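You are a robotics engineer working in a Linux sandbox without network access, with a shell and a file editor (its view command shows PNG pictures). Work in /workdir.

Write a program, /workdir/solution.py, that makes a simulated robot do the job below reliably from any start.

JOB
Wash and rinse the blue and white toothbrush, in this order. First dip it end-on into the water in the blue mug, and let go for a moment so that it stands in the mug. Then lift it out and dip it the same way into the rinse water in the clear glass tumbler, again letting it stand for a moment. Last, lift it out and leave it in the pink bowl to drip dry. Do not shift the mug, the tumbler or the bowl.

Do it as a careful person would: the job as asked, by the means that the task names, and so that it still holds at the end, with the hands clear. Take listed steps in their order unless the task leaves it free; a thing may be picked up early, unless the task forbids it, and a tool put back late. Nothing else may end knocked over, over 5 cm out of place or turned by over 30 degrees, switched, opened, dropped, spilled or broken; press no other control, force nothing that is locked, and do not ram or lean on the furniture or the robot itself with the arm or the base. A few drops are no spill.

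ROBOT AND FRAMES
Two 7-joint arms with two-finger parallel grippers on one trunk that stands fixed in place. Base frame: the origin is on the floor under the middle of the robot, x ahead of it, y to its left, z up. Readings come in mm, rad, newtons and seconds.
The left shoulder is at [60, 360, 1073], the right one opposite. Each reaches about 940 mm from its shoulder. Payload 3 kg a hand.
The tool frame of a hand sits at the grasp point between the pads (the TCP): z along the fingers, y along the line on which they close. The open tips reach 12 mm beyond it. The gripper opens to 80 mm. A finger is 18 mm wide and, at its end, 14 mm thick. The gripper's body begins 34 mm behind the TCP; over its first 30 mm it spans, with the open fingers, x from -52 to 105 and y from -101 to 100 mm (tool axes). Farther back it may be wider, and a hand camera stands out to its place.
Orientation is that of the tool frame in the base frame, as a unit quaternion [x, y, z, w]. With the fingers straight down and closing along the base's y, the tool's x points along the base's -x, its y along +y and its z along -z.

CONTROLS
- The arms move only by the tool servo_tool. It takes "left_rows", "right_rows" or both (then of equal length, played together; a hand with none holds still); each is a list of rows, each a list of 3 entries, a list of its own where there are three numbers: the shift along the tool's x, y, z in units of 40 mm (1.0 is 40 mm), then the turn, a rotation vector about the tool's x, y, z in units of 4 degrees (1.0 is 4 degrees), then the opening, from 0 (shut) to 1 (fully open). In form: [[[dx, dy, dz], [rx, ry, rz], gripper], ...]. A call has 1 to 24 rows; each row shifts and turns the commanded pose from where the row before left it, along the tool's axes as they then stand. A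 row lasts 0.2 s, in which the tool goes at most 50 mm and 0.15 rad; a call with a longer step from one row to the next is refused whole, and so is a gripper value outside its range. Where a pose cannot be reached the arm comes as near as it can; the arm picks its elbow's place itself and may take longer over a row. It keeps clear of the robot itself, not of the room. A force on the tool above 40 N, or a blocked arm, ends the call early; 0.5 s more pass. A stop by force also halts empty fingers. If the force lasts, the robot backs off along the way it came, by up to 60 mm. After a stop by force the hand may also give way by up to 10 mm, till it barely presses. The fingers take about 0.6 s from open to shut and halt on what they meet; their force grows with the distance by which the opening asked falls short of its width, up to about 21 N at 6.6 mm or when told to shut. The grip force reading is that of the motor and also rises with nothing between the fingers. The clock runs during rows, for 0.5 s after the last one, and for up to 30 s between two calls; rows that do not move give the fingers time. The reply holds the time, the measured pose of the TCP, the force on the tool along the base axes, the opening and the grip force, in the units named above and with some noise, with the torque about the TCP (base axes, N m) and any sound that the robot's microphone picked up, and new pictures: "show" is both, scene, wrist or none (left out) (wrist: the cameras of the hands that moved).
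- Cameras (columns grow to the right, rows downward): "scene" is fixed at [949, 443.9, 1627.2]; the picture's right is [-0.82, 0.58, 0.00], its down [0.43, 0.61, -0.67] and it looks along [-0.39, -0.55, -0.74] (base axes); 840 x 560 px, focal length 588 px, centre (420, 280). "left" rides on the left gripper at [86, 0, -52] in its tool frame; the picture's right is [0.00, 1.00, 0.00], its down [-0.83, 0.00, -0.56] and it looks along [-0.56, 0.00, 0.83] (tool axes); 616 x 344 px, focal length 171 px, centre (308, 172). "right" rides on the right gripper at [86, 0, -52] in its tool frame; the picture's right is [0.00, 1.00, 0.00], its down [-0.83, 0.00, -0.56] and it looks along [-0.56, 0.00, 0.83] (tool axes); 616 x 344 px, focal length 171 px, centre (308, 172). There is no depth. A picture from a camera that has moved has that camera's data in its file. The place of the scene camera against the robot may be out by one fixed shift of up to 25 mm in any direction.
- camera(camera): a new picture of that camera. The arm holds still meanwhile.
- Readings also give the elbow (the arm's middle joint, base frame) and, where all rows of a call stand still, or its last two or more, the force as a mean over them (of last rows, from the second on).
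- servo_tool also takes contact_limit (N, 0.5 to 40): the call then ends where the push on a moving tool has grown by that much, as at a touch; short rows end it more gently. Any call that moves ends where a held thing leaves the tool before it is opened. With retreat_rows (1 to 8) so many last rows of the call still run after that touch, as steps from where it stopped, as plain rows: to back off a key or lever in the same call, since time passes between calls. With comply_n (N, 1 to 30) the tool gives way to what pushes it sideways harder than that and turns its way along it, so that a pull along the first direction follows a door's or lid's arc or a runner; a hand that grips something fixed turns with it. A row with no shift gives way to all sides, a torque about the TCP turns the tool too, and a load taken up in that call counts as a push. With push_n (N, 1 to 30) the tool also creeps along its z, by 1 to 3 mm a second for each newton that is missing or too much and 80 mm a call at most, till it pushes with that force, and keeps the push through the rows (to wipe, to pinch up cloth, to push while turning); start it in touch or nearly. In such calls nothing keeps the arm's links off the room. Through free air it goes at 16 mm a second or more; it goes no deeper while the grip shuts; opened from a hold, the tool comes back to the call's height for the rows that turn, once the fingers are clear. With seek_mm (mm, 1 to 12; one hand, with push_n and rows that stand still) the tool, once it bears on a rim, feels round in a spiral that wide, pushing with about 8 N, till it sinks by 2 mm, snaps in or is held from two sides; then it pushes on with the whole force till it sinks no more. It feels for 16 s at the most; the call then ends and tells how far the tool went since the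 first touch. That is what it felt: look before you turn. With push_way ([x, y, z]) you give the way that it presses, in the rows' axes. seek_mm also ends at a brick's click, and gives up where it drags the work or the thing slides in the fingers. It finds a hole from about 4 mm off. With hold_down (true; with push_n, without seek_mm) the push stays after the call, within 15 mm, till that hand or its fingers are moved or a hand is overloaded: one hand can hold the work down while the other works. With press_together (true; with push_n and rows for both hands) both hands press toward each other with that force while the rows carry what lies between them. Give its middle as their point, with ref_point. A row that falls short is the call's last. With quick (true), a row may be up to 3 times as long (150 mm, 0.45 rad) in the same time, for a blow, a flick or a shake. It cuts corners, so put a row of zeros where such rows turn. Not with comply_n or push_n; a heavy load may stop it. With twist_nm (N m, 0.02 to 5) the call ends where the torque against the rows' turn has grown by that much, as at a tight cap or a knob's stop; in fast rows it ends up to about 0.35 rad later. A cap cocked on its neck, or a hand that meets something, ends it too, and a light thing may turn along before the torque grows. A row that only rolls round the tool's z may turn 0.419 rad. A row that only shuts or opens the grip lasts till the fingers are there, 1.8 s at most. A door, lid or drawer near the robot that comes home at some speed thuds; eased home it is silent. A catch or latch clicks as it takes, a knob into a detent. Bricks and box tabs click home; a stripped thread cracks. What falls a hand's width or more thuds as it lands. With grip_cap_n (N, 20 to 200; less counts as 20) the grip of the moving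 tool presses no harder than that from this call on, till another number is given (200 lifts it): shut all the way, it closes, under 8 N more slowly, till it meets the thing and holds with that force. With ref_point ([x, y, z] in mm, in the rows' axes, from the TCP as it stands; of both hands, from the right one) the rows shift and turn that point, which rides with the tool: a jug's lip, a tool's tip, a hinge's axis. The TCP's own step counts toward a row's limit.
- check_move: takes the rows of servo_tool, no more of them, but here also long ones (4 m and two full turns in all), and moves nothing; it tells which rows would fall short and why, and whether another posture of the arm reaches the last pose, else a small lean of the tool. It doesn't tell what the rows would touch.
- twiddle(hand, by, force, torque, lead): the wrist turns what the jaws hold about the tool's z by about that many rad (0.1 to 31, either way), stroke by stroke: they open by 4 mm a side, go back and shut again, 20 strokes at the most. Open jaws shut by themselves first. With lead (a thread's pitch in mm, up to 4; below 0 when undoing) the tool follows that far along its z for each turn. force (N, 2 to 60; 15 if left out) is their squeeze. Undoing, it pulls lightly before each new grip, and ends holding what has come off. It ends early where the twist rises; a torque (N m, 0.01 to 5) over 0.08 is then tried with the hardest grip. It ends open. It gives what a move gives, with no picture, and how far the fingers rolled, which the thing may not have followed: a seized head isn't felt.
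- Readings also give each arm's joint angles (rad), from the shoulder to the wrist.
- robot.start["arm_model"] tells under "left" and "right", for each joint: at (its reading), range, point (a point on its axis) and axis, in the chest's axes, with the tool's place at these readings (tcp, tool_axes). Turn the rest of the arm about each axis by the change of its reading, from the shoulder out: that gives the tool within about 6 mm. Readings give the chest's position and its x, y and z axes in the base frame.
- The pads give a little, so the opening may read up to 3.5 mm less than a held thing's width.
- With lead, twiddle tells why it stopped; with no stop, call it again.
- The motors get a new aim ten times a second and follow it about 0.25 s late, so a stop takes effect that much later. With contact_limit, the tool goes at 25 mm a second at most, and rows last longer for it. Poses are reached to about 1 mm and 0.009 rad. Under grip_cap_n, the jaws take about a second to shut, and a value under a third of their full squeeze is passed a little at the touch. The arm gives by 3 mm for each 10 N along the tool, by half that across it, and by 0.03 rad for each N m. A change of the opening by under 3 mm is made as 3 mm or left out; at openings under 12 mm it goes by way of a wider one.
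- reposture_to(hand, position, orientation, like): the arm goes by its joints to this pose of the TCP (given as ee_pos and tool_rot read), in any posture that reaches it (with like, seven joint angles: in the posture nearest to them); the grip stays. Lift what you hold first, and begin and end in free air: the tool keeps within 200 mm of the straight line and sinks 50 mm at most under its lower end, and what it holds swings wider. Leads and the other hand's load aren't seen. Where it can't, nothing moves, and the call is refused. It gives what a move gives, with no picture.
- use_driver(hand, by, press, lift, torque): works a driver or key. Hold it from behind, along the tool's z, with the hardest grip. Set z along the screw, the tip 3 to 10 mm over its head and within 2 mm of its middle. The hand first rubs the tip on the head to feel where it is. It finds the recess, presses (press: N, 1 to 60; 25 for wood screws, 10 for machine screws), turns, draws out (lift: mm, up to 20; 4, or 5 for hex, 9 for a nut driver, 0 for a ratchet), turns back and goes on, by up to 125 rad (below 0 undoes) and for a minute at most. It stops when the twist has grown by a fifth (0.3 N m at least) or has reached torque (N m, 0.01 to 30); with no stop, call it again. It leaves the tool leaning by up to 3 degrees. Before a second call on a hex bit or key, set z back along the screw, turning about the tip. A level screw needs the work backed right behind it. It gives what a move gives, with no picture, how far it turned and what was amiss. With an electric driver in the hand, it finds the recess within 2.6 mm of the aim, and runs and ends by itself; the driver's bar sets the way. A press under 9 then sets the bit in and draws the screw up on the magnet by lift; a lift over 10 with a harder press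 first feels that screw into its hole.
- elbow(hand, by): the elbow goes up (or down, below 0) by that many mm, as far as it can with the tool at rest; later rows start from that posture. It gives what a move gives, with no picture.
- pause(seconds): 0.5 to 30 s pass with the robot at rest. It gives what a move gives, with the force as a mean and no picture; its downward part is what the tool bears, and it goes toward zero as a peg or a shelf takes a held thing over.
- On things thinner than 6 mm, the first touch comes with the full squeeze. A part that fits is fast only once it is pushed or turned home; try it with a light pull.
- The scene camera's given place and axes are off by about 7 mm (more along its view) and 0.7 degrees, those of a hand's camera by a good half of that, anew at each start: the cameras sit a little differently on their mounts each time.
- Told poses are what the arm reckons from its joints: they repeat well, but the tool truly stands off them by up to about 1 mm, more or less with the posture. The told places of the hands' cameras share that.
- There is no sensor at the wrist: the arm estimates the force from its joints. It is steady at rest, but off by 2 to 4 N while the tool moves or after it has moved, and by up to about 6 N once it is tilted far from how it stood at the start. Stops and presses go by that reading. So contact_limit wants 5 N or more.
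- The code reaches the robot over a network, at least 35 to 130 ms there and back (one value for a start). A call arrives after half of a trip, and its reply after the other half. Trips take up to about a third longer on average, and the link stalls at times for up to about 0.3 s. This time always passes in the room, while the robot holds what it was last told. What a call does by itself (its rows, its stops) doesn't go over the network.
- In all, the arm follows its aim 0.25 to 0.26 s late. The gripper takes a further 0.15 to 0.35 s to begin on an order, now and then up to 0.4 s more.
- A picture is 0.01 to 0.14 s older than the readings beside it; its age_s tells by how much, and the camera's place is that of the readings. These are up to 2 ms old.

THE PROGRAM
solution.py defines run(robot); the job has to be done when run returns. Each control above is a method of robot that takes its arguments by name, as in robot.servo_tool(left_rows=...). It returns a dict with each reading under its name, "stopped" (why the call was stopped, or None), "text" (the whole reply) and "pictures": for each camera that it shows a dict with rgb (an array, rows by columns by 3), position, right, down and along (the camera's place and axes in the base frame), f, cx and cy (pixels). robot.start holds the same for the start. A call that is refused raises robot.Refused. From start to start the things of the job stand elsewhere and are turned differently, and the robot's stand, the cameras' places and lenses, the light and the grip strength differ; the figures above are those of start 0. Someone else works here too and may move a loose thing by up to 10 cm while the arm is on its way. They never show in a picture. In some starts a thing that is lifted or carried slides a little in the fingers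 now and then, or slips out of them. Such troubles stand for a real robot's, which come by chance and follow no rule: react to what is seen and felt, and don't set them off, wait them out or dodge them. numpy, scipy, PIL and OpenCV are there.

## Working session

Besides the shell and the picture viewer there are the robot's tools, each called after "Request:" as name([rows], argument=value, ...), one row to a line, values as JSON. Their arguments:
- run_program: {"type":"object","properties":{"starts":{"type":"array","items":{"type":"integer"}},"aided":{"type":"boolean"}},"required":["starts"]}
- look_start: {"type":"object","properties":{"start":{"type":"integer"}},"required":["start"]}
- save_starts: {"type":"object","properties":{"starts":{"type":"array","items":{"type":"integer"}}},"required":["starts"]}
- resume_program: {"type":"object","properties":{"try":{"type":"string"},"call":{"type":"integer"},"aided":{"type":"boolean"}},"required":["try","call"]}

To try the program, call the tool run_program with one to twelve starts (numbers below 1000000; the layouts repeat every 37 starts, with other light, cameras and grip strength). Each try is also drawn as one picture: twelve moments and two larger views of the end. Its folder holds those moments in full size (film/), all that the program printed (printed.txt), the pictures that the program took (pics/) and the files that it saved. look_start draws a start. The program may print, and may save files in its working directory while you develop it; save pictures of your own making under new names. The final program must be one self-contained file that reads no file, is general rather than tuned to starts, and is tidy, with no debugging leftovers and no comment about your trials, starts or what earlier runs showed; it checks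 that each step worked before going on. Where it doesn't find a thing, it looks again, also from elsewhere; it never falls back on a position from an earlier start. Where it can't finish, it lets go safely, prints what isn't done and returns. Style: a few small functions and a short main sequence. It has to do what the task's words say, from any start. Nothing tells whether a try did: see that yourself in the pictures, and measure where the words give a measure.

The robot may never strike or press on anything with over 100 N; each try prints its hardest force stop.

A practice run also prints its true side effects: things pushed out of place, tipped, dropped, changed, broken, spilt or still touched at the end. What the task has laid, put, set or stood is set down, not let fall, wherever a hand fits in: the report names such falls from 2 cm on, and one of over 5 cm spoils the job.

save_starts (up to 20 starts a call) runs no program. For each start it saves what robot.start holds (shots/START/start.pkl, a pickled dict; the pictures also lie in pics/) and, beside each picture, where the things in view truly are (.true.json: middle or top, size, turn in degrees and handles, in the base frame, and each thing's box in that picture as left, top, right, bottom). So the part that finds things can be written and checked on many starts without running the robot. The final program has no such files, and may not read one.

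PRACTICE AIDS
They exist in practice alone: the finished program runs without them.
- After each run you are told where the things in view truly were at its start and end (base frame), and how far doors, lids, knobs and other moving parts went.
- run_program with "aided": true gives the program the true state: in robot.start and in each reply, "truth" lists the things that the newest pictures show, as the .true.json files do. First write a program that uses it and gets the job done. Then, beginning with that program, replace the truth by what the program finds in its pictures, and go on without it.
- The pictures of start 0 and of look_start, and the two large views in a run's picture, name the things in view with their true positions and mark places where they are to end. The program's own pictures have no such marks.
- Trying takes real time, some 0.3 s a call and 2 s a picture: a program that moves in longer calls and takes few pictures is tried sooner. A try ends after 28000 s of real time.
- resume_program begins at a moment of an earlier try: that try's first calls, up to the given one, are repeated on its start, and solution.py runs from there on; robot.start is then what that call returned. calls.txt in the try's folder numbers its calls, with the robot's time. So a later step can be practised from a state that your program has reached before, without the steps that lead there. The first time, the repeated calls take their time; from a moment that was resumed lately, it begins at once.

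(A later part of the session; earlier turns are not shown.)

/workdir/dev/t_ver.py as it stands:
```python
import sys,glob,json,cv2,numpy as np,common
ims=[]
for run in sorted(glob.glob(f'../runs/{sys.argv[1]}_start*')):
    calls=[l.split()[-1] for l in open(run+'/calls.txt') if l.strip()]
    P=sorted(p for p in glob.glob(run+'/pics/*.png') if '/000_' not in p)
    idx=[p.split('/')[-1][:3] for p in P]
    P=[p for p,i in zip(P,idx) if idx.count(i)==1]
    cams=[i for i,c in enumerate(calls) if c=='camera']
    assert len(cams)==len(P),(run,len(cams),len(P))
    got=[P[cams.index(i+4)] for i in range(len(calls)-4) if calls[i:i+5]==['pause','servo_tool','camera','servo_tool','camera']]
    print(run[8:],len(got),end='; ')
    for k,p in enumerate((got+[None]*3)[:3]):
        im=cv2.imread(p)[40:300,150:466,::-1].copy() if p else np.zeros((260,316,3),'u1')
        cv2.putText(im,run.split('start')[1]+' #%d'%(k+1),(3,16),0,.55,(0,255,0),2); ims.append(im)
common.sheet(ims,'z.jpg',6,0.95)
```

Request:
run_program(starts=[1066,1067,1068,1069,1070,1071,1072,1073,1074,1075])

```text
start 1066: the program ran to its end; ended at 283 s after 127 calls; force stops 0; side effects: none; picture: runs/037_start1066/film.png
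truly, at the start (base frame, mm): toothbrush middle [607.0, 144.0, 758.0], turned 95.0 degrees; mug middle [877.0, 87.0, 797.0], turned 98.0 degrees; tumbler middle [691.0, 221.0, 796.0], turned 18.0 degrees; pink bowl middle [835.0, -230.0, 899.0], turned 90.0 degrees; spray bottle trigger middle [857.0, 350.0, 975.0], turned to -0.0 degrees (shut 0.0, open 20.0); book middle [850.0, -262.0, 842.0], turned 114.0 degrees; spray bottle middle [870.0, 315.0, 885.0], turned -70.0 degrees; book middle [850.0, -266.0, 805.0], turned 111.0 degrees
truly, at the end (base frame, mm): toothbrush middle [801.0, -212.0, 922.0], turned -22.0 degrees; mug middle [877.0, 87.0, 797.0], turned 98.0 degrees; tumbler middle [691.0, 221.0, 796.0], turned 18.0 degrees; pink bowl middle [835.0, -230.0, 899.0], turned 90.0 degrees
truly, parts that move: spray bottle trigger turns from 0 (shut) to 20 (open) degrees: -0 at the start, -0 to -0 on the way, -0 at the end; dial scale pan slides from -2 (shut) to 20 (open) mm: -0 at the start, -0 to -0 on the way, -0 at the end
On the way to the mug: the brush has slipped out of the fingers.
The brush stands in the mug.
The brush stands in the tumbler.
The brush stands in the pink bowl.

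start 1067: the program ran to its end; ended at 230 s after 97 calls; force stops 0; side effects: none; picture: runs/037_start1067/film.png
truly, at the start (base frame, mm): toothbrush middle [682.0, 189.0, 758.0], turned -178.0 degrees; mug middle [641.0, -55.0, 797.0], turned -91.0 degrees; tumbler middle [690.0, 278.0, 796.0], turned 13.0 degrees; pink bowl middle [835.0, -180.0, 899.0], turned 90.0 degrees; spray bottle trigger middle [857.0, 400.0, 975.0], turned to -0.0 degrees (shut 0.0, open 20.0)
truly, at the end (base frame, mm): toothbrush middle [797.0, -188.0, 923.0], turned 2.0 degrees; mug middle [641.0, -55.0, 797.0], turned -91.0 degrees; tumbler middle [690.0, 278.0, 796.0], turned 13.0 degrees; pink bowl middle [835.0, -180.0, 899.0], turned 90.0 degrees
truly, parts that move: spray bottle trigger turns from 0 (shut) to 20 (open) degrees: -0 at the start, -0 to -0 on the way, -0 at the end
The brush stands in the mug.
The brush stands in the tumbler.
The brush stands in the pink bowl.

start 1068: the program ran to its end; ended at 256 s after 122 calls; force stops 0; side effects: none; picture: runs/037_start1068/film.png
truly, at the start (base frame, mm): toothbrush middle [591.0, -58.0, 758.0], turned -147.0 degrees; mug middle [843.0, 193.0, 797.0], turned 109.0 degrees; tumbler middle [750.0, 372.0, 796.0], turned 67.0 degrees; pink bowl middle [835.0, -180.0, 899.0], turned 90.0 degrees; book middle [850.0, -212.0, 842.0], turned 114.0 degrees; spray bottle trigger middle [857.0, 400.0, 975.0], turned to -0.0 degrees (shut 0.0, open 20.0); book middle [850.0, -216.0, 805.0], turned 111.0 degrees
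truly, at the end (base frame, mm): toothbrush middle [797.0, -189.0, 922.0], turned 3.0 degrees; mug middle [843.0, 193.0, 797.0], turned 109.0 degrees; tumbler middle [750.0, 372.0, 796.0], turned 66.0 degrees; pink bowl middle [835.0, -180.0, 899.0], turned 90.0 degrees
truly, parts that move: spray bottle trigger turns from 0 (shut) to 20 (open) degrees: -0 at the start, -0 to -0 on the way, -0 at the end; dial scale pan slides from -2 (shut) to 20 (open) mm: -0 at the start, -0 to -0 on the way, -0 at the end
On the way to the mug: the brush has slipped out of the fingers.
The brush stands in the mug.
The brush stands in the tumbler.
On the way to the pink bowl: the brush has slipped out of the fingers.
The brush stands in the pink bowl.

start 1069: the program ran to its end; ended at 231 s after 96 calls; force stops 0; side effects: none; picture: runs/037_start1069/film.png
truly, at the start (base frame, mm): toothbrush middle [668.0, -142.0, 758.0], turned 97.0 degrees; mug middle [799.0, 63.0, 797.0], turned -77.0 degrees; tumbler middle [642.0, 150.0, 796.0], turned -79.0 degrees; pink bowl middle [835.0, -230.0, 899.0], turned 90.0 degrees; spray bottle trigger middle [857.0, 349.0, 975.0], turned to -0.0 degrees (shut 0.0, open 20.0); book middle [850.0, -262.0, 842.0], turned 114.0 degrees; spray bottle middle [870.0, 315.0, 885.0], turned -70.0 degrees
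truly, at the end (base frame, mm): toothbrush middle [796.0, -219.0, 919.0], turned -19.0 degrees; mug middle [799.0, 63.0, 797.0], turned -77.0 degrees; tumbler middle [642.0, 150.0, 796.0], turned -79.0 degrees; pink bowl middle [835.0, -230.0, 899.0], turned 90.0 degrees
truly, parts that move: spray bottle trigger turns from 0 (shut) to 20 (open) degrees: -0 at the start, -0 to -0 on the way, -0 at the end
The brush stands in the mug.
The brush stands in the tumbler.
The brush stands in the pink bowl.

start 1070: the program ran to its end; ended at 219 s after 95 calls; force stops 0; side effects: none; picture: runs/037_start1070/film.png
truly, at the start (base frame, mm): toothbrush middle [618.0, 104.0, 758.0], turned 105.0 degrees; mug middle [820.0, -12.0, 797.0], turned 138.0 degrees; tumbler middle [657.0, 258.0, 796.0], turned -1.0 degrees; pink bowl middle [835.0, -230.0, 899.0], turned 90.0 degrees
truly, at the end (base frame, mm): toothbrush middle [797.0, -218.0, 922.0], turned -21.0 degrees; mug middle [820.0, -12.0, 797.0], turned 138.0 degrees; tumbler middle [657.0, 258.0, 796.0], turned -1.0 degrees; pink bowl middle [835.0, -230.0, 899.0], turned 90.0 degrees
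truly, parts that move: spray bottle trigger turns from 0 (shut) to 20 (open) degrees: -0 at the start, -0 to -0 on the way, -0 at the end; dial scale pan slides from -2 (shut) to 20 (open) mm: -0 at the start, -0 to -0 on the way, -0 at the end
The brush stands in the mug.
The brush stands in the tumbler.
The brush stands in the pink bowl.

start 1071: the program ran to its end; ended at 216 s after 93 calls; force stops 0; side effects: none; picture: runs/037_start1071/film.png
truly, at the start (base frame, mm): toothbrush middle [698.0, 229.0, 758.0], turned 162.0 degrees; mug middle [649.0, -186.0, 797.0], turned -90.0 degrees; tumbler middle [823.0, -27.0, 796.0], turned -22.0 degrees; pink bowl middle [835.0, -230.0, 899.0], turned 90.0 degrees; spray bottle trigger middle [857.0, 349.0, 975.0], turned to -0.0 degrees (shut 0.0, open 20.0)
truly, at the end (base frame, mm): toothbrush middle [811.0, -197.0, 922.0], turned -62.0 degrees; mug middle [649.0, -186.0, 797.0], turned -90.0 degrees; tumbler middle [825.0, -26.0, 796.0], turned -20.0 degrees; pink bowl middle [835.0, -230.0, 899.0], turned 90.0 degrees
truly, parts that move: spray bottle trigger turns from 0 (shut) to 20 (open) degrees: -0 at the start, -0 to -0 on the way, -0 at the end; dial scale pan slides from -2 (shut) to 20 (open) mm: -0 at the start, -0 to -0 on the way, -0 at the end
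The brush stands in the mug.
The brush stands in the tumbler.
The brush stands in the pink bowl.

start 1072: the program ran to its end; ended at 222 s after 94 calls; force stops 0; side effects: none; picture: runs/037_start1072/film.png
truly, at the start (base frame, mm): toothbrush middle [634.0, 21.0, 758.0], turned 25.0 degrees; mug middle [584.0, -130.0, 797.0], turned 164.0 degrees; tumbler middle [719.0, 218.0, 796.0], turned 111.0 degrees; pink bowl middle [835.0, -280.0, 899.0], turned 90.0 degrees; spray bottle trigger middle [857.0, 300.0, 975.0], turned to -0.0 degrees (shut 0.0, open 20.0)
truly, at the end (base frame, mm): toothbrush middle [820.0, -245.0, 922.0], turned -66.0 degrees; mug middle [584.0, -130.0, 797.0], turned 164.0 degrees; tumbler middle [719.0, 220.0, 796.0], turned 113.0 degrees; pink bowl middle [835.0, -280.0, 899.0], turned 90.0 degrees
truly, parts that move: spray bottle trigger turns from 0 (shut) to 20 (open) degrees: -0 at the start, -0 to -0 on the way, -0 at the end
The brush stands in the mug.
The brush stands in the tumbler.
The brush stands in the pink bowl.

start 1073: the program ran to its end; ended at 227 s after 95 calls; force stops 0; side effects: none; picture: runs/037_start1073/film.png
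truly, at the start (base frame, mm): toothbrush middle [629.0, 188.0, 758.0], turned -86.0 degrees; mug middle [600.0, 6.0, 797.0], turned -152.0 degrees; tumbler middle [728.0, 218.0, 796.0], turned 171.0 degrees; pink bowl middle [835.0, -180.0, 899.0], turned 90.0 degrees
truly, at the end (base frame, mm): toothbrush middle [806.0, -153.0, 922.0], turned -39.0 degrees; mug middle [600.0, 6.0, 797.0], turned -152.0 degrees; tumbler middle [728.0, 218.0, 796.0], turned 171.0 degrees; pink bowl middle [835.0, -180.0, 899.0], turned 90.0 degrees
truly, parts that move: spray bottle trigger turns from 0 (shut) to 20 (open) degrees: -0 at the start, -0 to -0 on the way, -0 at the end
The brush stands in the mug.
The brush stands in the tumbler.
The brush stands in the pink bowl.

start 1074: the program ran to its end; ended at 228 s after 95 calls; force stops 0; side effects: none; picture: runs/037_start1074/film.png
truly, at the start (base frame, mm): toothbrush middle [744.0, -128.0, 758.0], turned 119.0 degrees; mug middle [578.0, -43.0, 797.0], turned -161.0 degrees; tumbler middle [399.0, 55.0, 796.0], turned 82.0 degrees; pink bowl middle [930.0, 135.0, 899.0], turned 180.0 degrees; spray bottle trigger middle [351.0, 157.0, 975.0], turned to -0.0 degrees (shut 0.0, open 20.0); lid middle [385.0, 315.0, 891.0], turned -160.0 degrees; spray bottle middle [385.0, 170.0, 885.0], turned 20.0 degrees; dial scale pan middle [464.0, 445.0, 888.0], slid to -0.0 (shut -2.0, open 20.0); black tea tin middle [625.0, 295.0, 807.0], turned -165.0 degrees; wipes canister middle [385.0, 315.0, 821.0], turned -160.0 degrees; blue cracker bag middle [745.0, 350.0, 822.0], turned -158.0 degrees
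truly, at the end (base frame, mm): toothbrush middle [893.0, 123.0, 921.0], turned 18.0 degrees; mug middle [578.0, -43.0, 797.0], turned -161.0 degrees; tumbler middle [399.0, 55.0, 796.0], turned 82.0 degrees; pink bowl middle [930.0, 135.0, 899.0], turned 180.0 degrees; lid middle [385.0, 315.0, 891.0], turned -160.0 degrees; spray bottle trigger middle [351.0, 157.0, 975.0], turned to -0.0 degrees (shut 0.0, open 20.0); dial scale pan middle [464.0, 445.0, 888.0], slid to -0.0 (shut -2.0, open 20.0)
truly, parts that move: spray bottle trigger turns from 0 (shut) to 20 (open) degrees: -0 at the start, -0 to -0 on the way, -0 at the end; dial scale pan slides from -2 (shut) to 20 (open) mm: -0 at the start, -0 to -0 on the way, -0 at the end
The brush stands in the mug.
The brush stands in the tumbler.
The brush stands in the pink bowl.

start 1075: the program ran to its end; ended at 228 s after 97 calls; force stops 0; side effects: none; picture: runs/037_start1075/film.png
truly, at the start (base frame, mm): toothbrush middle [647.0, 21.0, 758.0], turned 15.0 degrees; mug middle [834.0, 79.0, 797.0], turned -120.0 degrees; tumbler middle [728.0, 222.0, 796.0], turned 64.0 degrees; pink bowl middle [835.0, -180.0, 899.0], turned 90.0 degrees; book middle [850.0, -212.0, 842.0], turned 114.0 degrees
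truly, at the end (base frame, mm): toothbrush middle [797.0, -188.0, 922.0], turned 2.0 degrees; mug middle [835.0, 78.0, 797.0], turned -124.0 degrees; tumbler middle [728.0, 222.0, 796.0], turned 63.0 degrees; pink bowl middle [835.0, -180.0, 899.0], turned 90.0 degrees
truly, parts that move: spray bottle trigger turns from 0 (shut) to 20 (open) degrees: -0 at the start, -0 to -0 on the way, -0 at the end
The brush stands in the mug.
The brush stands in the tumbler.
The brush stands in the pink bowl.
```

Request:
run_program(starts=[1076,1077,1078,1079,1080,1081,1082,1083,1084])

```text
start 1076: the program ran to its end; ended at 402 s after 161 calls; force stops 0; side effects: none; picture: runs/038_start1076/film.png
truly, at the start (base frame, mm): toothbrush middle [628.0, 7.0, 758.0], turned -61.0 degrees; mug middle [860.0, 5.0, 797.0], turned 86.0 degrees; tumbler middle [717.0, 209.0, 796.0], turned 149.0 degrees; pink bowl middle [835.0, -280.0, 899.0], turned 90.0 degrees; spray bottle trigger middle [857.0, 300.0, 975.0], turned to -0.0 degrees (shut 0.0, open 20.0); spray bottle middle [870.0, 265.0, 885.0], turned -70.0 degrees
truly, at the end (base frame, mm): toothbrush middle [806.0, -254.0, 922.0], turned -38.0 degrees; mug middle [860.0, 5.0, 797.0], turned 86.0 degrees; tumbler middle [717.0, 209.0, 796.0], turned 149.0 degrees; pink bowl middle [835.0, -280.0, 899.0], turned 90.0 degrees
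truly, parts that move: spray bottle trigger turns from 0 (shut) to 20 (open) degrees: -0 at the start, -0 to -0 on the way, -0 at the end; dial scale pan slides from -2 (shut) to 20 (open) mm: -0 at the start, -0 to -0 on the way, -0 at the end
On the way to the mug: the brush has slipped out of the fingers.
On the way to the mug: the brush is not to be seen.
The brush stands in the mug.
The brush stands in the tumbler.
The brush stands in the pink bowl.

start 1077: the program ran to its end; ended at 218 s after 93 calls; force stops 0; side effects: none; picture: runs/038_start1077/film.png
truly, at the start (base frame, mm): toothbrush middle [798.0, 4.0, 758.0], turned 71.0 degrees; mug middle [578.0, -42.0, 797.0], turned -84.0 degrees; tumbler middle [605.0, 137.0, 796.0], turned 20.0 degrees; pink bowl middle [835.0, -230.0, 899.0], turned 90.0 degrees; spray bottle trigger middle [857.0, 349.0, 975.0], turned to -0.0 degrees (shut 0.0, open 20.0); spray bottle middle [870.0, 315.0, 885.0], turned -70.0 degrees; book middle [850.0, -262.0, 842.0], turned 114.0 degrees
truly, at the end (base frame, mm): toothbrush middle [815.0, -195.0, 922.0], turned -63.0 degrees; mug middle [578.0, -42.0, 797.0], turned -84.0 degrees; tumbler middle [605.0, 137.0, 796.0], turned 20.0 degrees; pink bowl middle [835.0, -230.0, 899.0], turned 90.0 degrees
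truly, parts that move: spray bottle trigger turns from 0 (shut) to 20 (open) degrees: -0 at the start, -0 to -0 on the way, -0 at the end; dial scale pan slides from -2 (shut) to 20 (open) mm: -0 at the start, -0 to -0 on the way, -0 at the end
The brush stands in the mug.
The brush stands in the tumbler.
The brush stands in the pink bowl.

start 1078: the program ran to its end; ended at 225 s after 94 calls; force stops 0; side effects: none; picture: runs/038_start1078/film.png
truly, at the start (base frame, mm): toothbrush middle [649.0, 80.0, 758.0], turned -125.0 degrees; mug middle [826.0, 59.0, 797.0], turned -54.0 degrees; tumbler middle [864.0, 194.0, 796.0], turned -9.0 degrees; pink bowl middle [835.0, -230.0, 899.0], turned 90.0 degrees; spray bottle trigger middle [857.0, 350.0, 975.0], turned to -0.0 degrees (shut 0.0, open 20.0); book middle [850.0, -262.0, 842.0], turned 114.0 degrees; book middle [850.0, -266.0, 805.0], turned 111.0 degrees
truly, at the end (base frame, mm): toothbrush middle [797.0, -216.0, 922.0], turned -17.0 degrees; mug middle [827.0, 57.0, 797.0], turned -57.0 degrees; tumbler middle [864.0, 194.0, 796.0], turned -10.0 degrees; pink bowl middle [835.0, -230.0, 899.0], turned 90.0 degrees
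truly, parts that move: spray bottle trigger turns from 0 (shut) to 20 (open) degrees: -0 at the start, -0 to -0 on the way, -0 at the end; dial scale pan slides from -2 (shut) to 20 (open) mm: -0 at the start, -0 to -0 on the way, -0 at the end
The brush stands in the mug.
The brush stands in the tumbler.
The brush stands in the pink bowl.

start 1079: the program ran to its end; ended at 218 s after 94 calls; force stops 0; side effects: none; picture: runs/038_start1079/film.png
truly, at the start (base frame, mm): toothbrush middle [744.0, -122.0, 758.0], turned -106.0 degrees; mug middle [709.0, 152.0, 797.0], turned 71.0 degrees; tumbler middle [442.0, 49.0, 796.0], turned 108.0 degrees; pink bowl middle [930.0, 135.0, 899.0], turned 180.0 degrees; spray bottle trigger middle [351.0, 157.0, 975.0], turned to -0.0 degrees (shut 0.0, open 20.0); lid middle [385.0, 315.0, 891.0], turned -160.0 degrees; dial scale pan middle [464.0, 445.0, 888.0], slid to -0.0 (shut -2.0, open 20.0); spray bottle middle [385.0, 170.0, 885.0], turned 20.0 degrees; wipes canister middle [385.0, 315.0, 821.0], turned -160.0 degrees
truly, at the end (base frame, mm): toothbrush middle [893.0, 123.0, 921.0], turned 19.0 degrees; mug middle [709.0, 152.0, 797.0], turned 71.0 degrees; tumbler middle [442.0, 49.0, 796.0], turned 108.0 degrees; pink bowl middle [930.0, 135.0, 899.0], turned 180.0 degrees; spray bottle trigger middle [351.0, 157.0, 975.0], turned to -0.0 degrees (shut 0.0, open 20.0); lid middle [385.0, 315.0, 891.0], turned -160.0 degrees; dial scale pan middle [464.0, 445.0, 888.0], slid to -0.0 (shut -2.0, open 20.0)
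truly, parts that move: spray bottle trigger turns from 0 (shut) to 20 (open) degrees: -0 at the start, -0 to -0 on the way, -0 at the end; dial scale pan slides from -2 (shut) to 20 (open) mm: -0 at the start, -0 to -0 on the way, -0 at the end
The brush stands in the mug.
The brush stands in the tumbler.
The brush stands in the pink bowl.

start 1080: the program ran to its end; ended at 282 s after 126 calls; force stops 0; side effects: none; picture: runs/038_start1080/film.png
truly, at the start (base frame, mm): toothbrush middle [783.0, -114.0, 758.0], turned 71.0 degrees; mug middle [582.0, 33.0, 797.0], turned -91.0 degrees; tumbler middle [447.0, 61.0, 796.0], turned -2.0 degrees; pink bowl middle [930.0, 135.0, 899.0], turned 180.0 degrees; spray bottle trigger middle [351.0, 157.0, 975.0], turned to -0.0 degrees (shut 0.0, open 20.0); lid middle [385.0, 315.0, 891.0], turned -160.0 degrees; dial scale pan middle [464.0, 445.0, 888.0], slid to -0.0 (shut -2.0, open 20.0); black tea tin middle [625.0, 295.0, 807.0], turned -165.0 degrees; blue cracker bag middle [745.0, 350.0, 822.0], turned -158.0 degrees; spray bottle middle [385.0, 170.0, 885.0], turned 20.0 degrees; wipes canister middle [385.0, 315.0, 821.0], turned -160.0 degrees; light meter middle [555.0, 450.0, 787.0], turned -160.0 degrees; dial postal scale middle [465.0, 443.0, 806.0], turned -158.0 degrees
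truly, at the end (base frame, mm): toothbrush middle [897.0, 112.0, 923.0], turned 21.0 degrees; mug middle [582.0, 33.0, 797.0], turned -91.0 degrees; tumbler middle [447.0, 61.0, 796.0], turned -2.0 degrees; pink bowl middle [930.0, 135.0, 899.0], turned 180.0 degrees; lid middle [385.0, 315.0, 891.0], turned -160.0 degrees; spray bottle trigger middle [351.0, 157.0, 975.0], turned to -0.0 degrees (shut 0.0, open 20.0); dial scale pan middle [464.0, 445.0, 888.0], slid to -0.0 (shut -2.0, open 20.0)
truly, parts that move: spray bottle trigger turns from 0 (shut) to 20 (open) degrees: -0 at the start, -0 to -0 on the way, -0 at the end; dial scale pan slides from -2 (shut) to 20 (open) mm: -0 at the start, -0 to -0 on the way, -0 at the end
On the way to the mug: the brush is not to be seen.
The brush stands in the mug.
The brush stands in the tumbler.
The brush stands in the pink bowl.

start 1081: the program ran to its end; ended at 237 s after 105 calls; force stops 0; side effects: none; picture: runs/038_start1081/film.png
truly, at the start (base frame, mm): toothbrush middle [582.0, -1.0, 758.0], turned -84.0 degrees; mug middle [833.0, -8.0, 797.0], turned -117.0 degrees; tumbler middle [755.0, 126.0, 796.0], turned 161.0 degrees; pink bowl middle [835.0, -230.0, 899.0], turned 90.0 degrees; spray bottle trigger middle [857.0, 350.0, 975.0], turned to -0.0 degrees (shut 0.0, open 20.0)
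truly, at the end (base frame, mm): toothbrush middle [797.0, -222.0, 922.0], turned -15.0 degrees; mug middle [833.0, -10.0, 797.0], turned -122.0 degrees; tumbler middle [755.0, 126.0, 796.0], turned 161.0 degrees; pink bowl middle [835.0, -230.0, 899.0], turned 90.0 degrees
truly, parts that move: spray bottle trigger turns from 0 (shut) to 20 (open) degrees: -0 at the start, -0 to -0 on the way, -0 at the end
On the way to the mug: the brush has moved.
The brush stands in the mug.
The brush stands in the tumbler.
The brush stands in the pink bowl.

start 1082: the program ran to its end; ended at 259 s after 111 calls; force stops 0; side effects: none; picture: runs/038_start1082/film.png
truly, at the start (base frame, mm): toothbrush middle [656.0, 234.0, 758.0], turned -88.0 degrees; mug middle [660.0, 4.0, 797.0], turned 76.0 degrees; tumbler middle [754.0, 283.0, 796.0], turned -67.0 degrees; pink bowl middle [835.0, -230.0, 899.0], turned 90.0 degrees
truly, at the end (base frame, mm): toothbrush middle [796.0, -219.0, 922.0], turned -16.0 degrees; mug middle [660.0, 4.0, 797.0], turned 76.0 degrees; tumbler middle [754.0, 283.0, 796.0], turned -67.0 degrees; pink bowl middle [835.0, -230.0, 899.0], turned 90.0 degrees
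truly, parts that move: spray bottle trigger turns from 0 (shut) to 20 (open) degrees: -0 at the start, -0 to -0 on the way, -0 at the end; dial scale pan slides from -2 (shut) to 20 (open) mm: -0 at the start, -0 to -0 on the way, -0 at the end
On the way to the mug: the brush has slipped out of the fingers.
The brush stands in the mug.
The brush stands in the tumbler.
The brush stands in the pink bowl.

start 1083: the program ran to its end; ended at 227 s after 95 calls; force stops 0; side effects: none; picture: runs/038_start1083/film.png
truly, at the start (base frame, mm): toothbrush middle [617.0, -28.0, 758.0], turned 23.0 degrees; mug middle [864.0, 147.0, 797.0], turned -74.0 degrees; tumbler middle [690.0, 126.0, 796.0], turned -121.0 degrees; pink bowl middle [835.0, -230.0, 899.0], turned 90.0 degrees; spray bottle trigger middle [857.0, 349.0, 975.0], turned to -0.0 degrees (shut 0.0, open 20.0)
truly, at the end (base frame, mm): toothbrush middle [796.0, -223.0, 922.0], turned -17.0 degrees; mug middle [864.0, 147.0, 797.0], turned -74.0 degrees; tumbler middle [690.0, 126.0, 796.0], turned -121.0 degrees; pink bowl middle [835.0, -230.0, 899.0], turned 90.0 degrees
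truly, parts that move: spray bottle trigger turns from 0 (shut) to 20 (open) degrees: -0 at the start, -0 to -0 on the way, -0 at the end; dial scale pan slides from -2 (shut) to 20 (open) mm: -0 at the start, -0 to -0 on the way, -0 at the end
The brush stands in the mug.
The brush stands in the tumbler.
The brush stands in the pink bowl.

start 1084: the program ran to its end; ended at 226 s after 95 calls; force stops 0; side effects: none; picture: runs/038_start1084/film.png
truly, at the start (base frame, mm): toothbrush middle [599.0, -138.0, 758.0], turned 176.0 degrees; mug middle [848.0, 20.0, 797.0], turned 52.0 degrees; tumbler middle [834.0, 180.0, 796.0], turned 74.0 degrees; pink bowl middle [835.0, -230.0, 899.0], turned 90.0 degrees; spray bottle trigger middle [857.0, 349.0, 975.0], turned to -0.0 degrees (shut 0.0, open 20.0); spray bottle middle [870.0, 315.0, 885.0], turned -70.0 degrees
truly, at the end (base frame, mm): toothbrush middle [817.0, -194.0, 919.0], turned -61.0 degrees; mug middle [849.0, 19.0, 797.0], turned 50.0 degrees; tumbler middle [834.0, 180.0, 796.0], turned 74.0 degrees; pink bowl middle [835.0, -230.0, 899.0], turned 90.0 degrees
truly, parts that move: spray bottle trigger turns from 0 (shut) to 20 (open) degrees: -0 at the start, -0 to -0 on the way, -0 at the end; dial scale pan slides from -2 (shut) to 20 (open) mm: -0 at the start, -0 to -0 on the way, -0 at the end
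The brush stands in the mug.
The brush stands in the tumbler.
The brush stands in the pink bowl.
```

Request:
run_program(starts=[1085,1086,1087,1088,1089,1090,1091,1092,1093])

```text
start 1085: the program ran to its end; ended at 234 s after 98 calls; force stops 0; side effects: none; picture: runs/039_start1085/film.png
truly, at the start (base frame, mm): toothbrush middle [628.0, -32.0, 758.0], turned -60.0 degrees; mug middle [634.0, 187.0, 797.0], turned 92.0 degrees; tumbler middle [850.0, 220.0, 796.0], turned -69.0 degrees; pink bowl middle [835.0, -180.0, 899.0], turned 90.0 degrees; spray bottle trigger middle [857.0, 399.0, 975.0], turned to -0.0 degrees (shut 0.0, open 20.0); book middle [850.0, -212.0, 842.0], turned 114.0 degrees
truly, at the end (base frame, mm): toothbrush middle [794.0, -173.0, 922.0], turned 1.0 degrees; mug middle [634.0, 187.0, 797.0], turned 92.0 degrees; tumbler middle [850.0, 220.0, 796.0], turned -69.0 degrees; pink bowl middle [835.0, -180.0, 899.0], turned 90.0 degrees
truly, parts that move: spray bottle trigger turns from 0 (shut) to 20 (open) degrees: -0 at the start, -0 to -0 on the way, -0 at the end; dial scale pan slides from -2 (shut) to 20 (open) mm: -0 at the start, -0 to -0 on the way, -0 at the end
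The brush stands in the mug.
The brush stands in the tumbler.
The brush stands in the pink bowl.

start 1086: the program ran to its end; ended at 226 s after 94 calls; force stops 0; side effects: none; picture: runs/039_start1086/film.png
truly, at the start (base frame, mm): toothbrush middle [599.0, 113.0, 758.0], turned -60.0 degrees; mug middle [814.0, 134.0, 797.0], turned 26.0 degrees; tumbler middle [749.0, 274.0, 796.0], turned -13.0 degrees; pink bowl middle [835.0, -230.0, 899.0], turned 90.0 degrees; spray bottle trigger middle [857.0, 350.0, 975.0], turned to -0.0 degrees (shut 0.0, open 20.0); book middle [850.0, -262.0, 842.0], turned 114.0 degrees; book middle [850.0, -266.0, 805.0], turned 111.0 degrees
truly, at the end (base frame, mm): toothbrush middle [795.0, -226.0, 923.0], turned -18.0 degrees; mug middle [817.0, 132.0, 797.0], turned 22.0 degrees; tumbler middle [749.0, 274.0, 796.0], turned -13.0 degrees; pink bowl middle [835.0, -230.0, 899.0], turned 90.0 degrees
truly, parts that move: spray bottle trigger turns from 0 (shut) to 20 (open) degrees: -0 at the start, -0 to -0 on the way, -0 at the end; dial scale pan slides from -2 (shut) to 20 (open) mm: -0 at the start, -0 to -0 on the way, -0 at the end
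The brush stands in the mug.
The brush stands in the tumbler.
The brush stands in the pink bowl.

start 1087: the program ran to its end; ended at 221 s after 94 calls; force stops 0; side effects: none; picture: runs/039_start1087/film.png
truly, at the start (base frame, mm): toothbrush middle [667.0, -39.0, 758.0], turned -161.0 degrees; mug middle [873.0, 89.0, 797.0], turned -89.0 degrees; tumbler middle [691.0, 237.0, 796.0], turned -104.0 degrees; pink bowl middle [835.0, -230.0, 899.0], turned 90.0 degrees; spray bottle trigger middle [857.0, 349.0, 975.0], turned to -0.0 degrees (shut 0.0, open 20.0)
truly, at the end (base frame, mm): toothbrush middle [798.0, -215.0, 922.0], turned -18.0 degrees; mug middle [873.0, 89.0, 797.0], turned -90.0 degrees; tumbler middle [691.0, 237.0, 796.0], turned -104.0 degrees; pink bowl middle [835.0, -230.0, 899.0], turned 90.0 degrees
truly, parts that move: spray bottle trigger turns from 0 (shut) to 20 (open) degrees: -0 at the start, -0 to -0 on the way, -0 at the end
The brush stands in the mug.
The brush stands in the tumbler.
The brush stands in the pink bowl.

start 1088: the program ran to its end; ended at 222 s after 94 calls; force stops 0; side effects: none; picture: runs/039_start1088/film.png
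truly, at the start (base frame, mm): toothbrush middle [588.0, 26.0, 758.0], turned -96.0 degrees; mug middle [680.0, 189.0, 797.0], turned -73.0 degrees; tumbler middle [775.0, 57.0, 796.0], turned -97.0 degrees; pink bowl middle [835.0, -230.0, 899.0], turned 90.0 degrees; spray bottle trigger middle [857.0, 350.0, 975.0], turned to -0.0 degrees (shut 0.0, open 20.0); spray bottle middle [870.0, 315.0, 885.0], turned -70.0 degrees; book middle [850.0, -262.0, 842.0], turned 114.0 degrees; book middle [850.0, -266.0, 805.0], turned 111.0 degrees
truly, at the end (base frame, mm): toothbrush middle [819.0, -195.0, 922.0], turned -62.0 degrees; mug middle [680.0, 189.0, 797.0], turned -73.0 degrees; tumbler middle [775.0, 57.0, 796.0], turned -97.0 degrees; pink bowl middle [835.0, -230.0, 899.0], turned 90.0 degrees
truly, parts that move: spray bottle trigger turns from 0 (shut) to 20 (open) degrees: -0 at the start, -0 to -0 on the way, -0 at the end
The brush stands in the mug.
The brush stands in the tumbler.
The brush stands in the pink bowl.

start 1089: the program ran to its end; ended at 244 s after 108 calls; force stops 0; side effects: none; picture: runs/039_start1089/film.png
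truly, at the start (base frame, mm): toothbrush middle [589.0, -119.0, 758.0], turned -62.0 degrees; mug middle [819.0, 94.0, 797.0], turned 79.0 degrees; tumbler middle [620.0, 121.0, 796.0], turned -43.0 degrees; pink bowl middle [835.0, -230.0, 899.0], turned 90.0 degrees
truly, at the end (base frame, mm): toothbrush middle [798.0, -215.0, 922.0], turned -20.0 degrees; mug middle [819.0, 93.0, 797.0], turned 79.0 degrees; tumbler middle [620.0, 121.0, 796.0], turned -43.0 degrees; pink bowl middle [835.0, -230.0, 899.0], turned 90.0 degrees
truly, parts that move: spray bottle trigger turns from 0 (shut) to 20 (open) degrees: -0 at the start, -0 to -0 on the way, -0 at the end
On the way to the mug: the brush has slipped out of the fingers.
The brush stands in the mug.
The brush stands in the tumbler.
The brush stands in the pink bowl.

start 1090: the program ran to its end; ended at 236 s after 97 calls; force stops 0; side effects: none; picture: runs/039_start1090/film.png
truly, at the start (base frame, mm): toothbrush middle [659.0, 4.0, 758.0], turned 163.0 degrees; mug middle [839.0, 18.0, 797.0], turned 149.0 degrees; tumbler middle [745.0, 263.0, 796.0], turned -173.0 degrees; pink bowl middle [835.0, -230.0, 899.0], turned 90.0 degrees; spray bottle trigger middle [857.0, 350.0, 975.0], turned to -0.0 degrees (shut 0.0, open 20.0); spray bottle middle [870.0, 315.0, 885.0], turned -70.0 degrees
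truly, at the end (base frame, mm): toothbrush middle [795.0, -221.0, 919.0], turned -18.0 degrees; mug middle [839.0, 18.0, 797.0], turned 149.0 degrees; tumbler middle [745.0, 264.0, 796.0], turned -173.0 degrees; pink bowl middle [835.0, -230.0, 899.0], turned 90.0 degrees
truly, parts that move: spray bottle trigger turns from 0 (shut) to 20 (open) degrees: -0 at the start, -0 to -0 on the way, -0 at the end; dial scale pan slides from -2 (shut) to 20 (open) mm: -0 at the start, -0 to -0 on the way, -0 at the end
The brush stands in the mug.
The brush stands in the tumbler.
The brush stands in the pink bowl.

start 1091: the program ran to its end; ended at 248 s after 110 calls; force stops 1, the hardest at 40 N; side effects: none; picture: runs/039_start1091/film.png
truly, at the start (base frame, mm): toothbrush middle [654.0, 98.0, 758.0], turned -91.0 degrees; mug middle [640.0, -119.0, 797.0], turned -93.0 degrees; tumbler middle [769.0, 128.0, 796.0], turned 102.0 degrees; pink bowl middle [835.0, -230.0, 899.0], turned 90.0 degrees; spray bottle trigger middle [857.0, 349.0, 975.0], turned to -0.0 degrees (shut 0.0, open 20.0)
truly, at the end (base frame, mm): toothbrush middle [818.0, -195.0, 921.0], turned -65.0 degrees; mug middle [640.0, -119.0, 797.0], turned -93.0 degrees; tumbler middle [769.0, 128.0, 796.0], turned 102.0 degrees; pink bowl middle [835.0, -230.0, 899.0], turned 90.0 degrees
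truly, parts that move: spray bottle trigger turns from 0 (shut) to 20 (open) degrees: -0 at the start, -0 to -0 on the way, -0 at the end
On the way to the mug: the fingers have missed the brush.
The brush stands in the mug.
The brush stands in the tumbler.
The brush stands in the pink bowl.

start 1092: the program ran to its end; ended at 219 s after 94 calls; force stops 0; side effects: none; picture: runs/039_start1092/film.png
truly, at the start (base frame, mm): toothbrush middle [615.0, -124.0, 758.0], turned -126.0 degrees; mug middle [841.0, 60.0, 797.0], turned 125.0 degrees; tumbler middle [670.0, 280.0, 796.0], turned -16.0 degrees; pink bowl middle [835.0, -180.0, 899.0], turned 90.0 degrees
truly, at the end (base frame, mm): toothbrush middle [797.0, -188.0, 922.0], turned 2.0 degrees; mug middle [841.0, 59.0, 797.0], turned 124.0 degrees; tumbler middle [670.0, 280.0, 796.0], turned -16.0 degrees; pink bowl middle [835.0, -180.0, 899.0], turned 90.0 degrees
truly, parts that move: spray bottle trigger turns from 0 (shut) to 20 (open) degrees: -0 at the start, -0 to -0 on the way, -0 at the end; dial scale pan slides from -2 (shut) to 20 (open) mm: -0 at the start, -0 to -0 on the way, -0 at the end
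The brush stands in the mug.
The brush stands in the tumbler.
The brush stands in the pink bowl.

start 1093: the program ran to its end; ended at 231 s after 96 calls; force stops 0; side effects: none; picture: runs/039_start1093/film.png
truly, at the start (base frame, mm): toothbrush middle [611.0, -45.0, 758.0], turned 85.0 degrees; mug middle [756.0, 69.0, 797.0], turned -95.0 degrees; tumbler middle [746.0, 271.0, 796.0], turned -98.0 degrees; pink bowl middle [835.0, -180.0, 899.0], turned 90.0 degrees; spray bottle trigger middle [857.0, 400.0, 975.0], turned to -0.0 degrees (shut 0.0, open 20.0)
truly, at the end (base frame, mm): toothbrush middle [795.0, -179.0, 922.0], turned -2.0 degrees; mug middle [756.0, 70.0, 797.0], turned -95.0 degrees; tumbler middle [746.0, 271.0, 796.0], turned -98.0 degrees; pink bowl middle [835.0, -180.0, 899.0], turned 90.0 degrees
truly, parts that move: spray bottle trigger turns from 0 (shut) to 20 (open) degrees: -0 at the start, -0 to -0 on the way, -0 at the end; dial scale pan slides from -2 (shut) to 20 (open) mm: -0 at the start, -0 to -0 on the way, -0 at the end
The brush stands in the mug.
The brush stands in the tumbler.
The brush stands in the pink bowl.
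```

Request:
run_program(starts=[1094,1095,1096,1097,1098,1099,1100,1101,1102])

```text
start 1094: the program ran to its end; ended at 217 s after 94 calls; force stops 0; side effects: none; picture: runs/040_start1094/film.png
truly, at the start (base frame, mm): toothbrush middle [709.0, 117.0, 758.0], turned 90.0 degrees; mug middle [835.0, -19.0, 797.0], turned 34.0 degrees; tumbler middle [800.0, 110.0, 796.0], turned 90.0 degrees; pink bowl middle [835.0, -280.0, 899.0], turned 90.0 degrees; spray bottle trigger middle [857.0, 299.0, 975.0], turned to -0.0 degrees (shut 0.0, open 20.0); book middle [850.0, -312.0, 842.0], turned 114.0 degrees
truly, at the end (base frame, mm): toothbrush middle [818.0, -243.0, 918.0], turned -64.0 degrees; mug middle [835.0, -19.0, 797.0], turned 34.0 degrees; tumbler middle [800.0, 110.0, 796.0], turned 90.0 degrees; pink bowl middle [835.0, -280.0, 899.0], turned 90.0 degrees
truly, parts that move: spray bottle trigger turns from 0 (shut) to 20 (open) degrees: -0 at the start, -0 to -0 on the way, -0 at the end; dial scale pan slides from -2 (shut) to 20 (open) mm: -0 at the start, -0 to -0 on the way, -0 at the end
The brush stands in the mug.
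The brush stands in the tumbler.
The brush stands in the pink bowl.

start 1095: the program ran to its end; ended at 251 s after 106 calls; force stops 0; side effects: none; picture: runs/040_start1095/film.png
truly, at the start (base frame, mm): toothbrush middle [618.0, -148.0, 758.0], turned 83.0 degrees; mug middle [765.0, 13.0, 797.0], turned -89.0 degrees; tumbler middle [705.0, 151.0, 796.0], turned 146.0 degrees; pink bowl middle [835.0, -280.0, 899.0], turned 90.0 degrees; spray bottle trigger middle [857.0, 299.0, 975.0], turned to -0.0 degrees (shut 0.0, open 20.0)
truly, at the end (base frame, mm): toothbrush middle [802.0, -255.0, 919.0], turned -41.0 degrees; mug middle [765.0, 13.0, 797.0], turned -89.0 degrees; tumbler middle [705.0, 151.0, 796.0], turned 146.0 degrees; pink bowl middle [835.0, -280.0, 899.0], turned 90.0 degrees
truly, parts that move: spray bottle trigger turns from 0 (shut) to 20 (open) degrees: -0 at the start, -0 to -0 on the way, -0 at the end; dial scale pan slides from -2 (shut) to 20 (open) mm: -0 at the start, -0 to -0 on the way, -0 at the end
The brush stands in the mug.
The brush stands in the tumbler.
The brush stands in the pink bowl.

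start 1096: the program ran to its end; ended at 251 s after 110 calls; force stops 0; side effects: none; picture: runs/040_start1096/film.png
truly, at the start (base frame, mm): toothbrush middle [621.0, 17.0, 758.0], turned 110.0 degrees; mug middle [796.0, 130.0, 797.0], turned -151.0 degrees; tumbler middle [702.0, 256.0, 796.0], turned -17.0 degrees; pink bowl middle [835.0, -230.0, 899.0], turned 90.0 degrees
truly, at the end (base frame, mm): toothbrush middle [801.0, -214.0, 922.0], turned -22.0 degrees; mug middle [796.0, 130.0, 797.0], turned -151.0 degrees; tumbler middle [702.0, 256.0, 796.0], turned -17.0 degrees; pink bowl middle [835.0, -230.0, 899.0], turned 90.0 degrees
truly, parts that move: spray bottle trigger turns from 0 (shut) to 20 (open) degrees: -0 at the start, -0 to -0 on the way, -0 at the end; dial scale pan slides from -2 (shut) to 20 (open) mm: -0 at the start, -0 to -0 on the way, -0 at the end
On the way to the mug: the brush has slipped out of the fingers.
The brush stands in the mug.
The brush stands in the tumbler.
The brush stands in the pink bowl.

start 1097: the program ran to its end; ended at 224 s after 94 calls; force stops 0; side effects: none; picture: runs/040_start1097/film.png
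truly, at the start (base frame, mm): toothbrush middle [774.0, -113.0, 758.0], turned -112.0 degrees; mug middle [673.0, 146.0, 797.0], turned 102.0 degrees; tumbler middle [375.0, 53.0, 796.0], turned -161.0 degrees; pink bowl middle [930.0, 135.0, 899.0], turned 180.0 degrees; spray bottle trigger middle [351.0, 157.0, 975.0], turned to -0.0 degrees (shut 0.0, open 20.0); lid middle [385.0, 315.0, 891.0], turned -160.0 degrees; dial scale pan middle [464.0, 445.0, 888.0], slid to -0.0 (shut -2.0, open 20.0); spray bottle middle [385.0, 170.0, 885.0], turned 20.0 degrees
truly, at the end (base frame, mm): toothbrush middle [893.0, 122.0, 921.0], turned 20.0 degrees; mug middle [673.0, 146.0, 797.0], turned 101.0 degrees; tumbler middle [375.0, 53.0, 796.0], turned -161.0 degrees; pink bowl middle [930.0, 135.0, 899.0], turned -180.0 degrees; lid middle [385.0, 315.0, 891.0], turned -160.0 degrees; spray bottle trigger middle [351.0, 157.0, 975.0], turned to -0.0 degrees (shut 0.0, open 20.0); dial scale pan middle [464.0, 445.0, 888.0], slid to -0.0 (shut -2.0, open 20.0)
truly, parts that move: spray bottle trigger turns from 0 (shut) to 20 (open) degrees: -0 at the start, -0 to -0 on the way, -0 at the end; dial scale pan slides from -2 (shut) to 20 (open) mm: -0 at the start, -0 to -0 on the way, -0 at the end
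The brush stands in the mug.
The brush stands in the tumbler.
The brush stands in the pink bowl.

start 1098: the program ran to its end; ended at 231 s after 95 calls; force stops 0; side effects: none; picture: runs/040_start1098/film.png
truly, at the start (base frame, mm): toothbrush middle [610.0, -137.0, 758.0], turned 77.0 degrees; mug middle [845.0, 122.0, 797.0], turned -81.0 degrees; tumbler middle [686.0, 166.0, 796.0], turned -77.0 degrees; pink bowl middle [835.0, -230.0, 899.0], turned 90.0 degrees; book middle [850.0, -262.0, 842.0], turned 114.0 degrees; book middle [850.0, -266.0, 805.0], turned 111.0 degrees
truly, at the end (base frame, mm): toothbrush middle [800.0, -214.0, 922.0], turned -21.0 degrees; mug middle [845.0, 122.0, 797.0], turned -81.0 degrees; tumbler middle [686.0, 166.0, 796.0], turned -77.0 degrees; pink bowl middle [835.0, -230.0, 899.0], turned 90.0 degrees
truly, parts that move: spray bottle trigger turns from 0 (shut) to 20 (open) degrees: -0 at the start, -0 to -0 on the way, -0 at the end
The brush stands in the mug.
The brush stands in the tumbler.
The brush stands in the pink bowl.

start 1099: the program ran to its end; ended at 282 s after 124 calls; force stops 0; side effects: none; picture: runs/040_start1099/film.png
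truly, at the start (base frame, mm): toothbrush middle [582.0, 73.0, 758.0], turned 90.0 degrees; mug middle [639.0, -182.0, 797.0], turned -79.0 degrees; tumbler middle [677.0, 116.0, 796.0], turned 59.0 degrees; pink bowl middle [835.0, -280.0, 899.0], turned 90.0 degrees; spray bottle trigger middle [857.0, 300.0, 975.0], turned to -0.0 degrees (shut 0.0, open 20.0)
truly, at the end (base frame, mm): toothbrush middle [814.0, -245.0, 921.0], turned -64.0 degrees; mug middle [639.0, -182.0, 797.0], turned -79.0 degrees; tumbler middle [677.0, 116.0, 796.0], turned 59.0 degrees; pink bowl middle [835.0, -280.0, 899.0], turned 90.0 degrees
truly, parts that move: spray bottle trigger turns from 0 (shut) to 20 (open) degrees: -0 at the start, -0 to -0 on the way, -0 at the end
On the way to the mug: the brush has slipped out of the fingers.
The brush stands in the mug.
The brush stands in the tumbler.
The brush stands in the pink bowl.

start 1100: the program ran to its end; ended at 222 s after 94 calls; force stops 0; side effects: none; picture: runs/040_start1100/film.png
truly, at the start (base frame, mm): toothbrush middle [618.0, 2.0, 758.0], turned -106.0 degrees; mug middle [726.0, 17.0, 797.0], turned -175.0 degrees; tumbler middle [864.0, 183.0, 796.0], turned 48.0 degrees; pink bowl middle [835.0, -180.0, 899.0], turned 90.0 degrees; spray bottle trigger middle [857.0, 399.0, 975.0], turned to -0.0 degrees (shut 0.0, open 20.0); book middle [850.0, -212.0, 842.0], turned 114.0 degrees
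truly, at the end (base frame, mm): toothbrush middle [797.0, -184.0, 922.0], turned 3.0 degrees; mug middle [727.0, 16.0, 797.0], turned -178.0 degrees; tumbler middle [864.0, 183.0, 796.0], turned 47.0 degrees; pink bowl middle [835.0, -180.0, 899.0], turned 90.0 degrees
truly, parts that move: spray bottle trigger turns from 0 (shut) to 20 (open) degrees: -0 at the start, -0 to -0 on the way, -0 at the end
The brush stands in the mug.
The brush stands in the tumbler.
The brush stands in the pink bowl.

start 1101: the program ran to its end; ended at 220 s after 95 calls; force stops 0; side effects: none; picture: runs/040_start1101/film.png
truly, at the start (base frame, mm): toothbrush middle [671.0, 271.0, 758.0], turned 47.0 degrees; mug middle [833.0, 55.0, 797.0], turned 107.0 degrees; tumbler middle [696.0, 83.0, 796.0], turned -63.0 degrees; pink bowl middle [835.0, -180.0, 899.0], turned 90.0 degrees; book middle [850.0, -212.0, 842.0], turned 114.0 degrees; spray bottle trigger middle [857.0, 399.0, 975.0], turned to -0.0 degrees (shut 0.0, open 20.0)
truly, at the end (base frame, mm): toothbrush middle [808.0, -154.0, 922.0], turned -43.0 degrees; mug middle [833.0, 55.0, 797.0], turned 107.0 degrees; tumbler middle [696.0, 83.0, 796.0], turned -63.0 degrees; pink bowl middle [835.0, -180.0, 899.0], turned 90.0 degrees
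truly, parts that move: spray bottle trigger turns from 0 (shut) to 20 (open) degrees: -0 at the start, -0 to -0 on the way, -0 at the end; dial scale pan slides from -2 (shut) to 20 (open) mm: -0 at the start, -0 to -0 on the way, -0 at the end
The brush stands in the mug.
The brush stands in the tumbler.
The brush stands in the pink bowl.

start 1102: the program ran to its end; ended at 225 s after 95 calls; force stops 0; side effects: none; picture: runs/040_start1102/film.png
truly, at the start (base frame, mm): toothbrush middle [678.0, -1.0, 758.0], turned 122.0 degrees; mug middle [849.0, 25.0, 797.0], turned -30.0 degrees; tumbler middle [637.0, 192.0, 796.0], turned -105.0 degrees; pink bowl middle [835.0, -230.0, 899.0], turned 90.0 degrees; spray bottle trigger middle [857.0, 350.0, 975.0], turned to -0.0 degrees (shut 0.0, open 20.0); book middle [850.0, -262.0, 842.0], turned 114.0 degrees; book middle [850.0, -266.0, 805.0], turned 111.0 degrees
truly, at the end (base frame, mm): toothbrush middle [795.0, -220.0, 921.0], turned -23.0 degrees; mug middle [849.0, 25.0, 797.0], turned -30.0 degrees; tumbler middle [637.0, 192.0, 796.0], turned -105.0 degrees; pink bowl middle [835.0, -230.0, 899.0], turned 90.0 degrees
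truly, parts that move: spray bottle trigger turns from 0 (shut) to 20 (open) degrees: -0 at the start, -0 to -0 on the way, -0 at the end; dial scale pan slides from -2 (shut) to 20 (open) mm: -0 at the start, -0 to -0 on the way, -0 at the end
The brush stands in the mug.
The brush stands in the tumbler.
The brush stands in the pink bowl.
```

```bash
cmp /workdir/solution.py /workdir/runs/040_start1102/solution.py && echo same; cd /workdir/dev; for b in 037 038 039 040; do python t_ver.py $b; cp z.jpg ver$b.jpg; done; ls -la ver0*.jpg; ls /workdir/runs | tail -45
```

```text
same
037_start1066 3; 037_start1067 3; 037_start1068 3; 037_start1069 3; 037_start1070 3; 037_start1071 3; 037_start1072 3; 037_start1073 3; 037_start1074 3; 037_start1075 3; 038_start1076 3; 038_start1077 3; 038_start1078 3; 038_start1079 3; 038_start1080 3; 038_start1081 3; 038_start1082 3; 038_start1083 3; 038_start1084 3; 039_start1085 3; 039_start1086 3; 039_start1087 3; 039_start1088 3; 039_start1089 3; 039_start1090 3; 039_start1091 3; 039_start1092 3; 039_start1093 3; 040_start1094 3; 040_start1095 3; 040_start1096 3; 040_start1097 3; 040_start1098 3; 040_start1099 3; 040_start1100 3; 040_start1101 3; 040_start1102 3; -rw-r--r-- 1 agent agent 520077 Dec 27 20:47 ver020.jpg
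-rw-r--r-- 1 agent agent 597744 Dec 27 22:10 ver024.jpg
-rw-r--r-- 1 agent agent 538861 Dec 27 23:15 ver025.jpg
-rw-r--r-- 1 agent agent 534006 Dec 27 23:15 ver026.jpg
-rw-r--r-- 1 agent agent 542339 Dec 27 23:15 ver027.jpg
-rw-r--r-- 1 agent agent 619663 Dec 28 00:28 ver037.jpg
-rw-r--r-- 1 agent agent 537985 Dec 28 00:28 ver038.jpg
-rw-r--r-- 1 agent agent 564466 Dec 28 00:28 ver039.jpg
-rw-r--r-- 1 agent agent 557487 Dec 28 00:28 ver040.jpg
029_start1063
030_start1063
031_start1063
032_start1036
033_start1046
034_start1054
035_start1054
036_start1036
037_start1066
037_start1067
037_start1068
037_start1069
037_start1070
037_start1071
037_start1072
037_start1073
037_start1074
037_start1075
038_start1076
038_start1077
038_start1078
038_start1079
038_start1080
038_start1081
038_start1082
038_start1083
038_start1084
039_start1085
039_start1086
039_start1087
039_start1088
039_start1089
039_start1090
039_start1091
039_start1092
039_start1093
040_start1094
040_start1095
040_start1096
040_start1097
040_start1098
040_start1099
040_start1100
040_start1101
040_start1102
```

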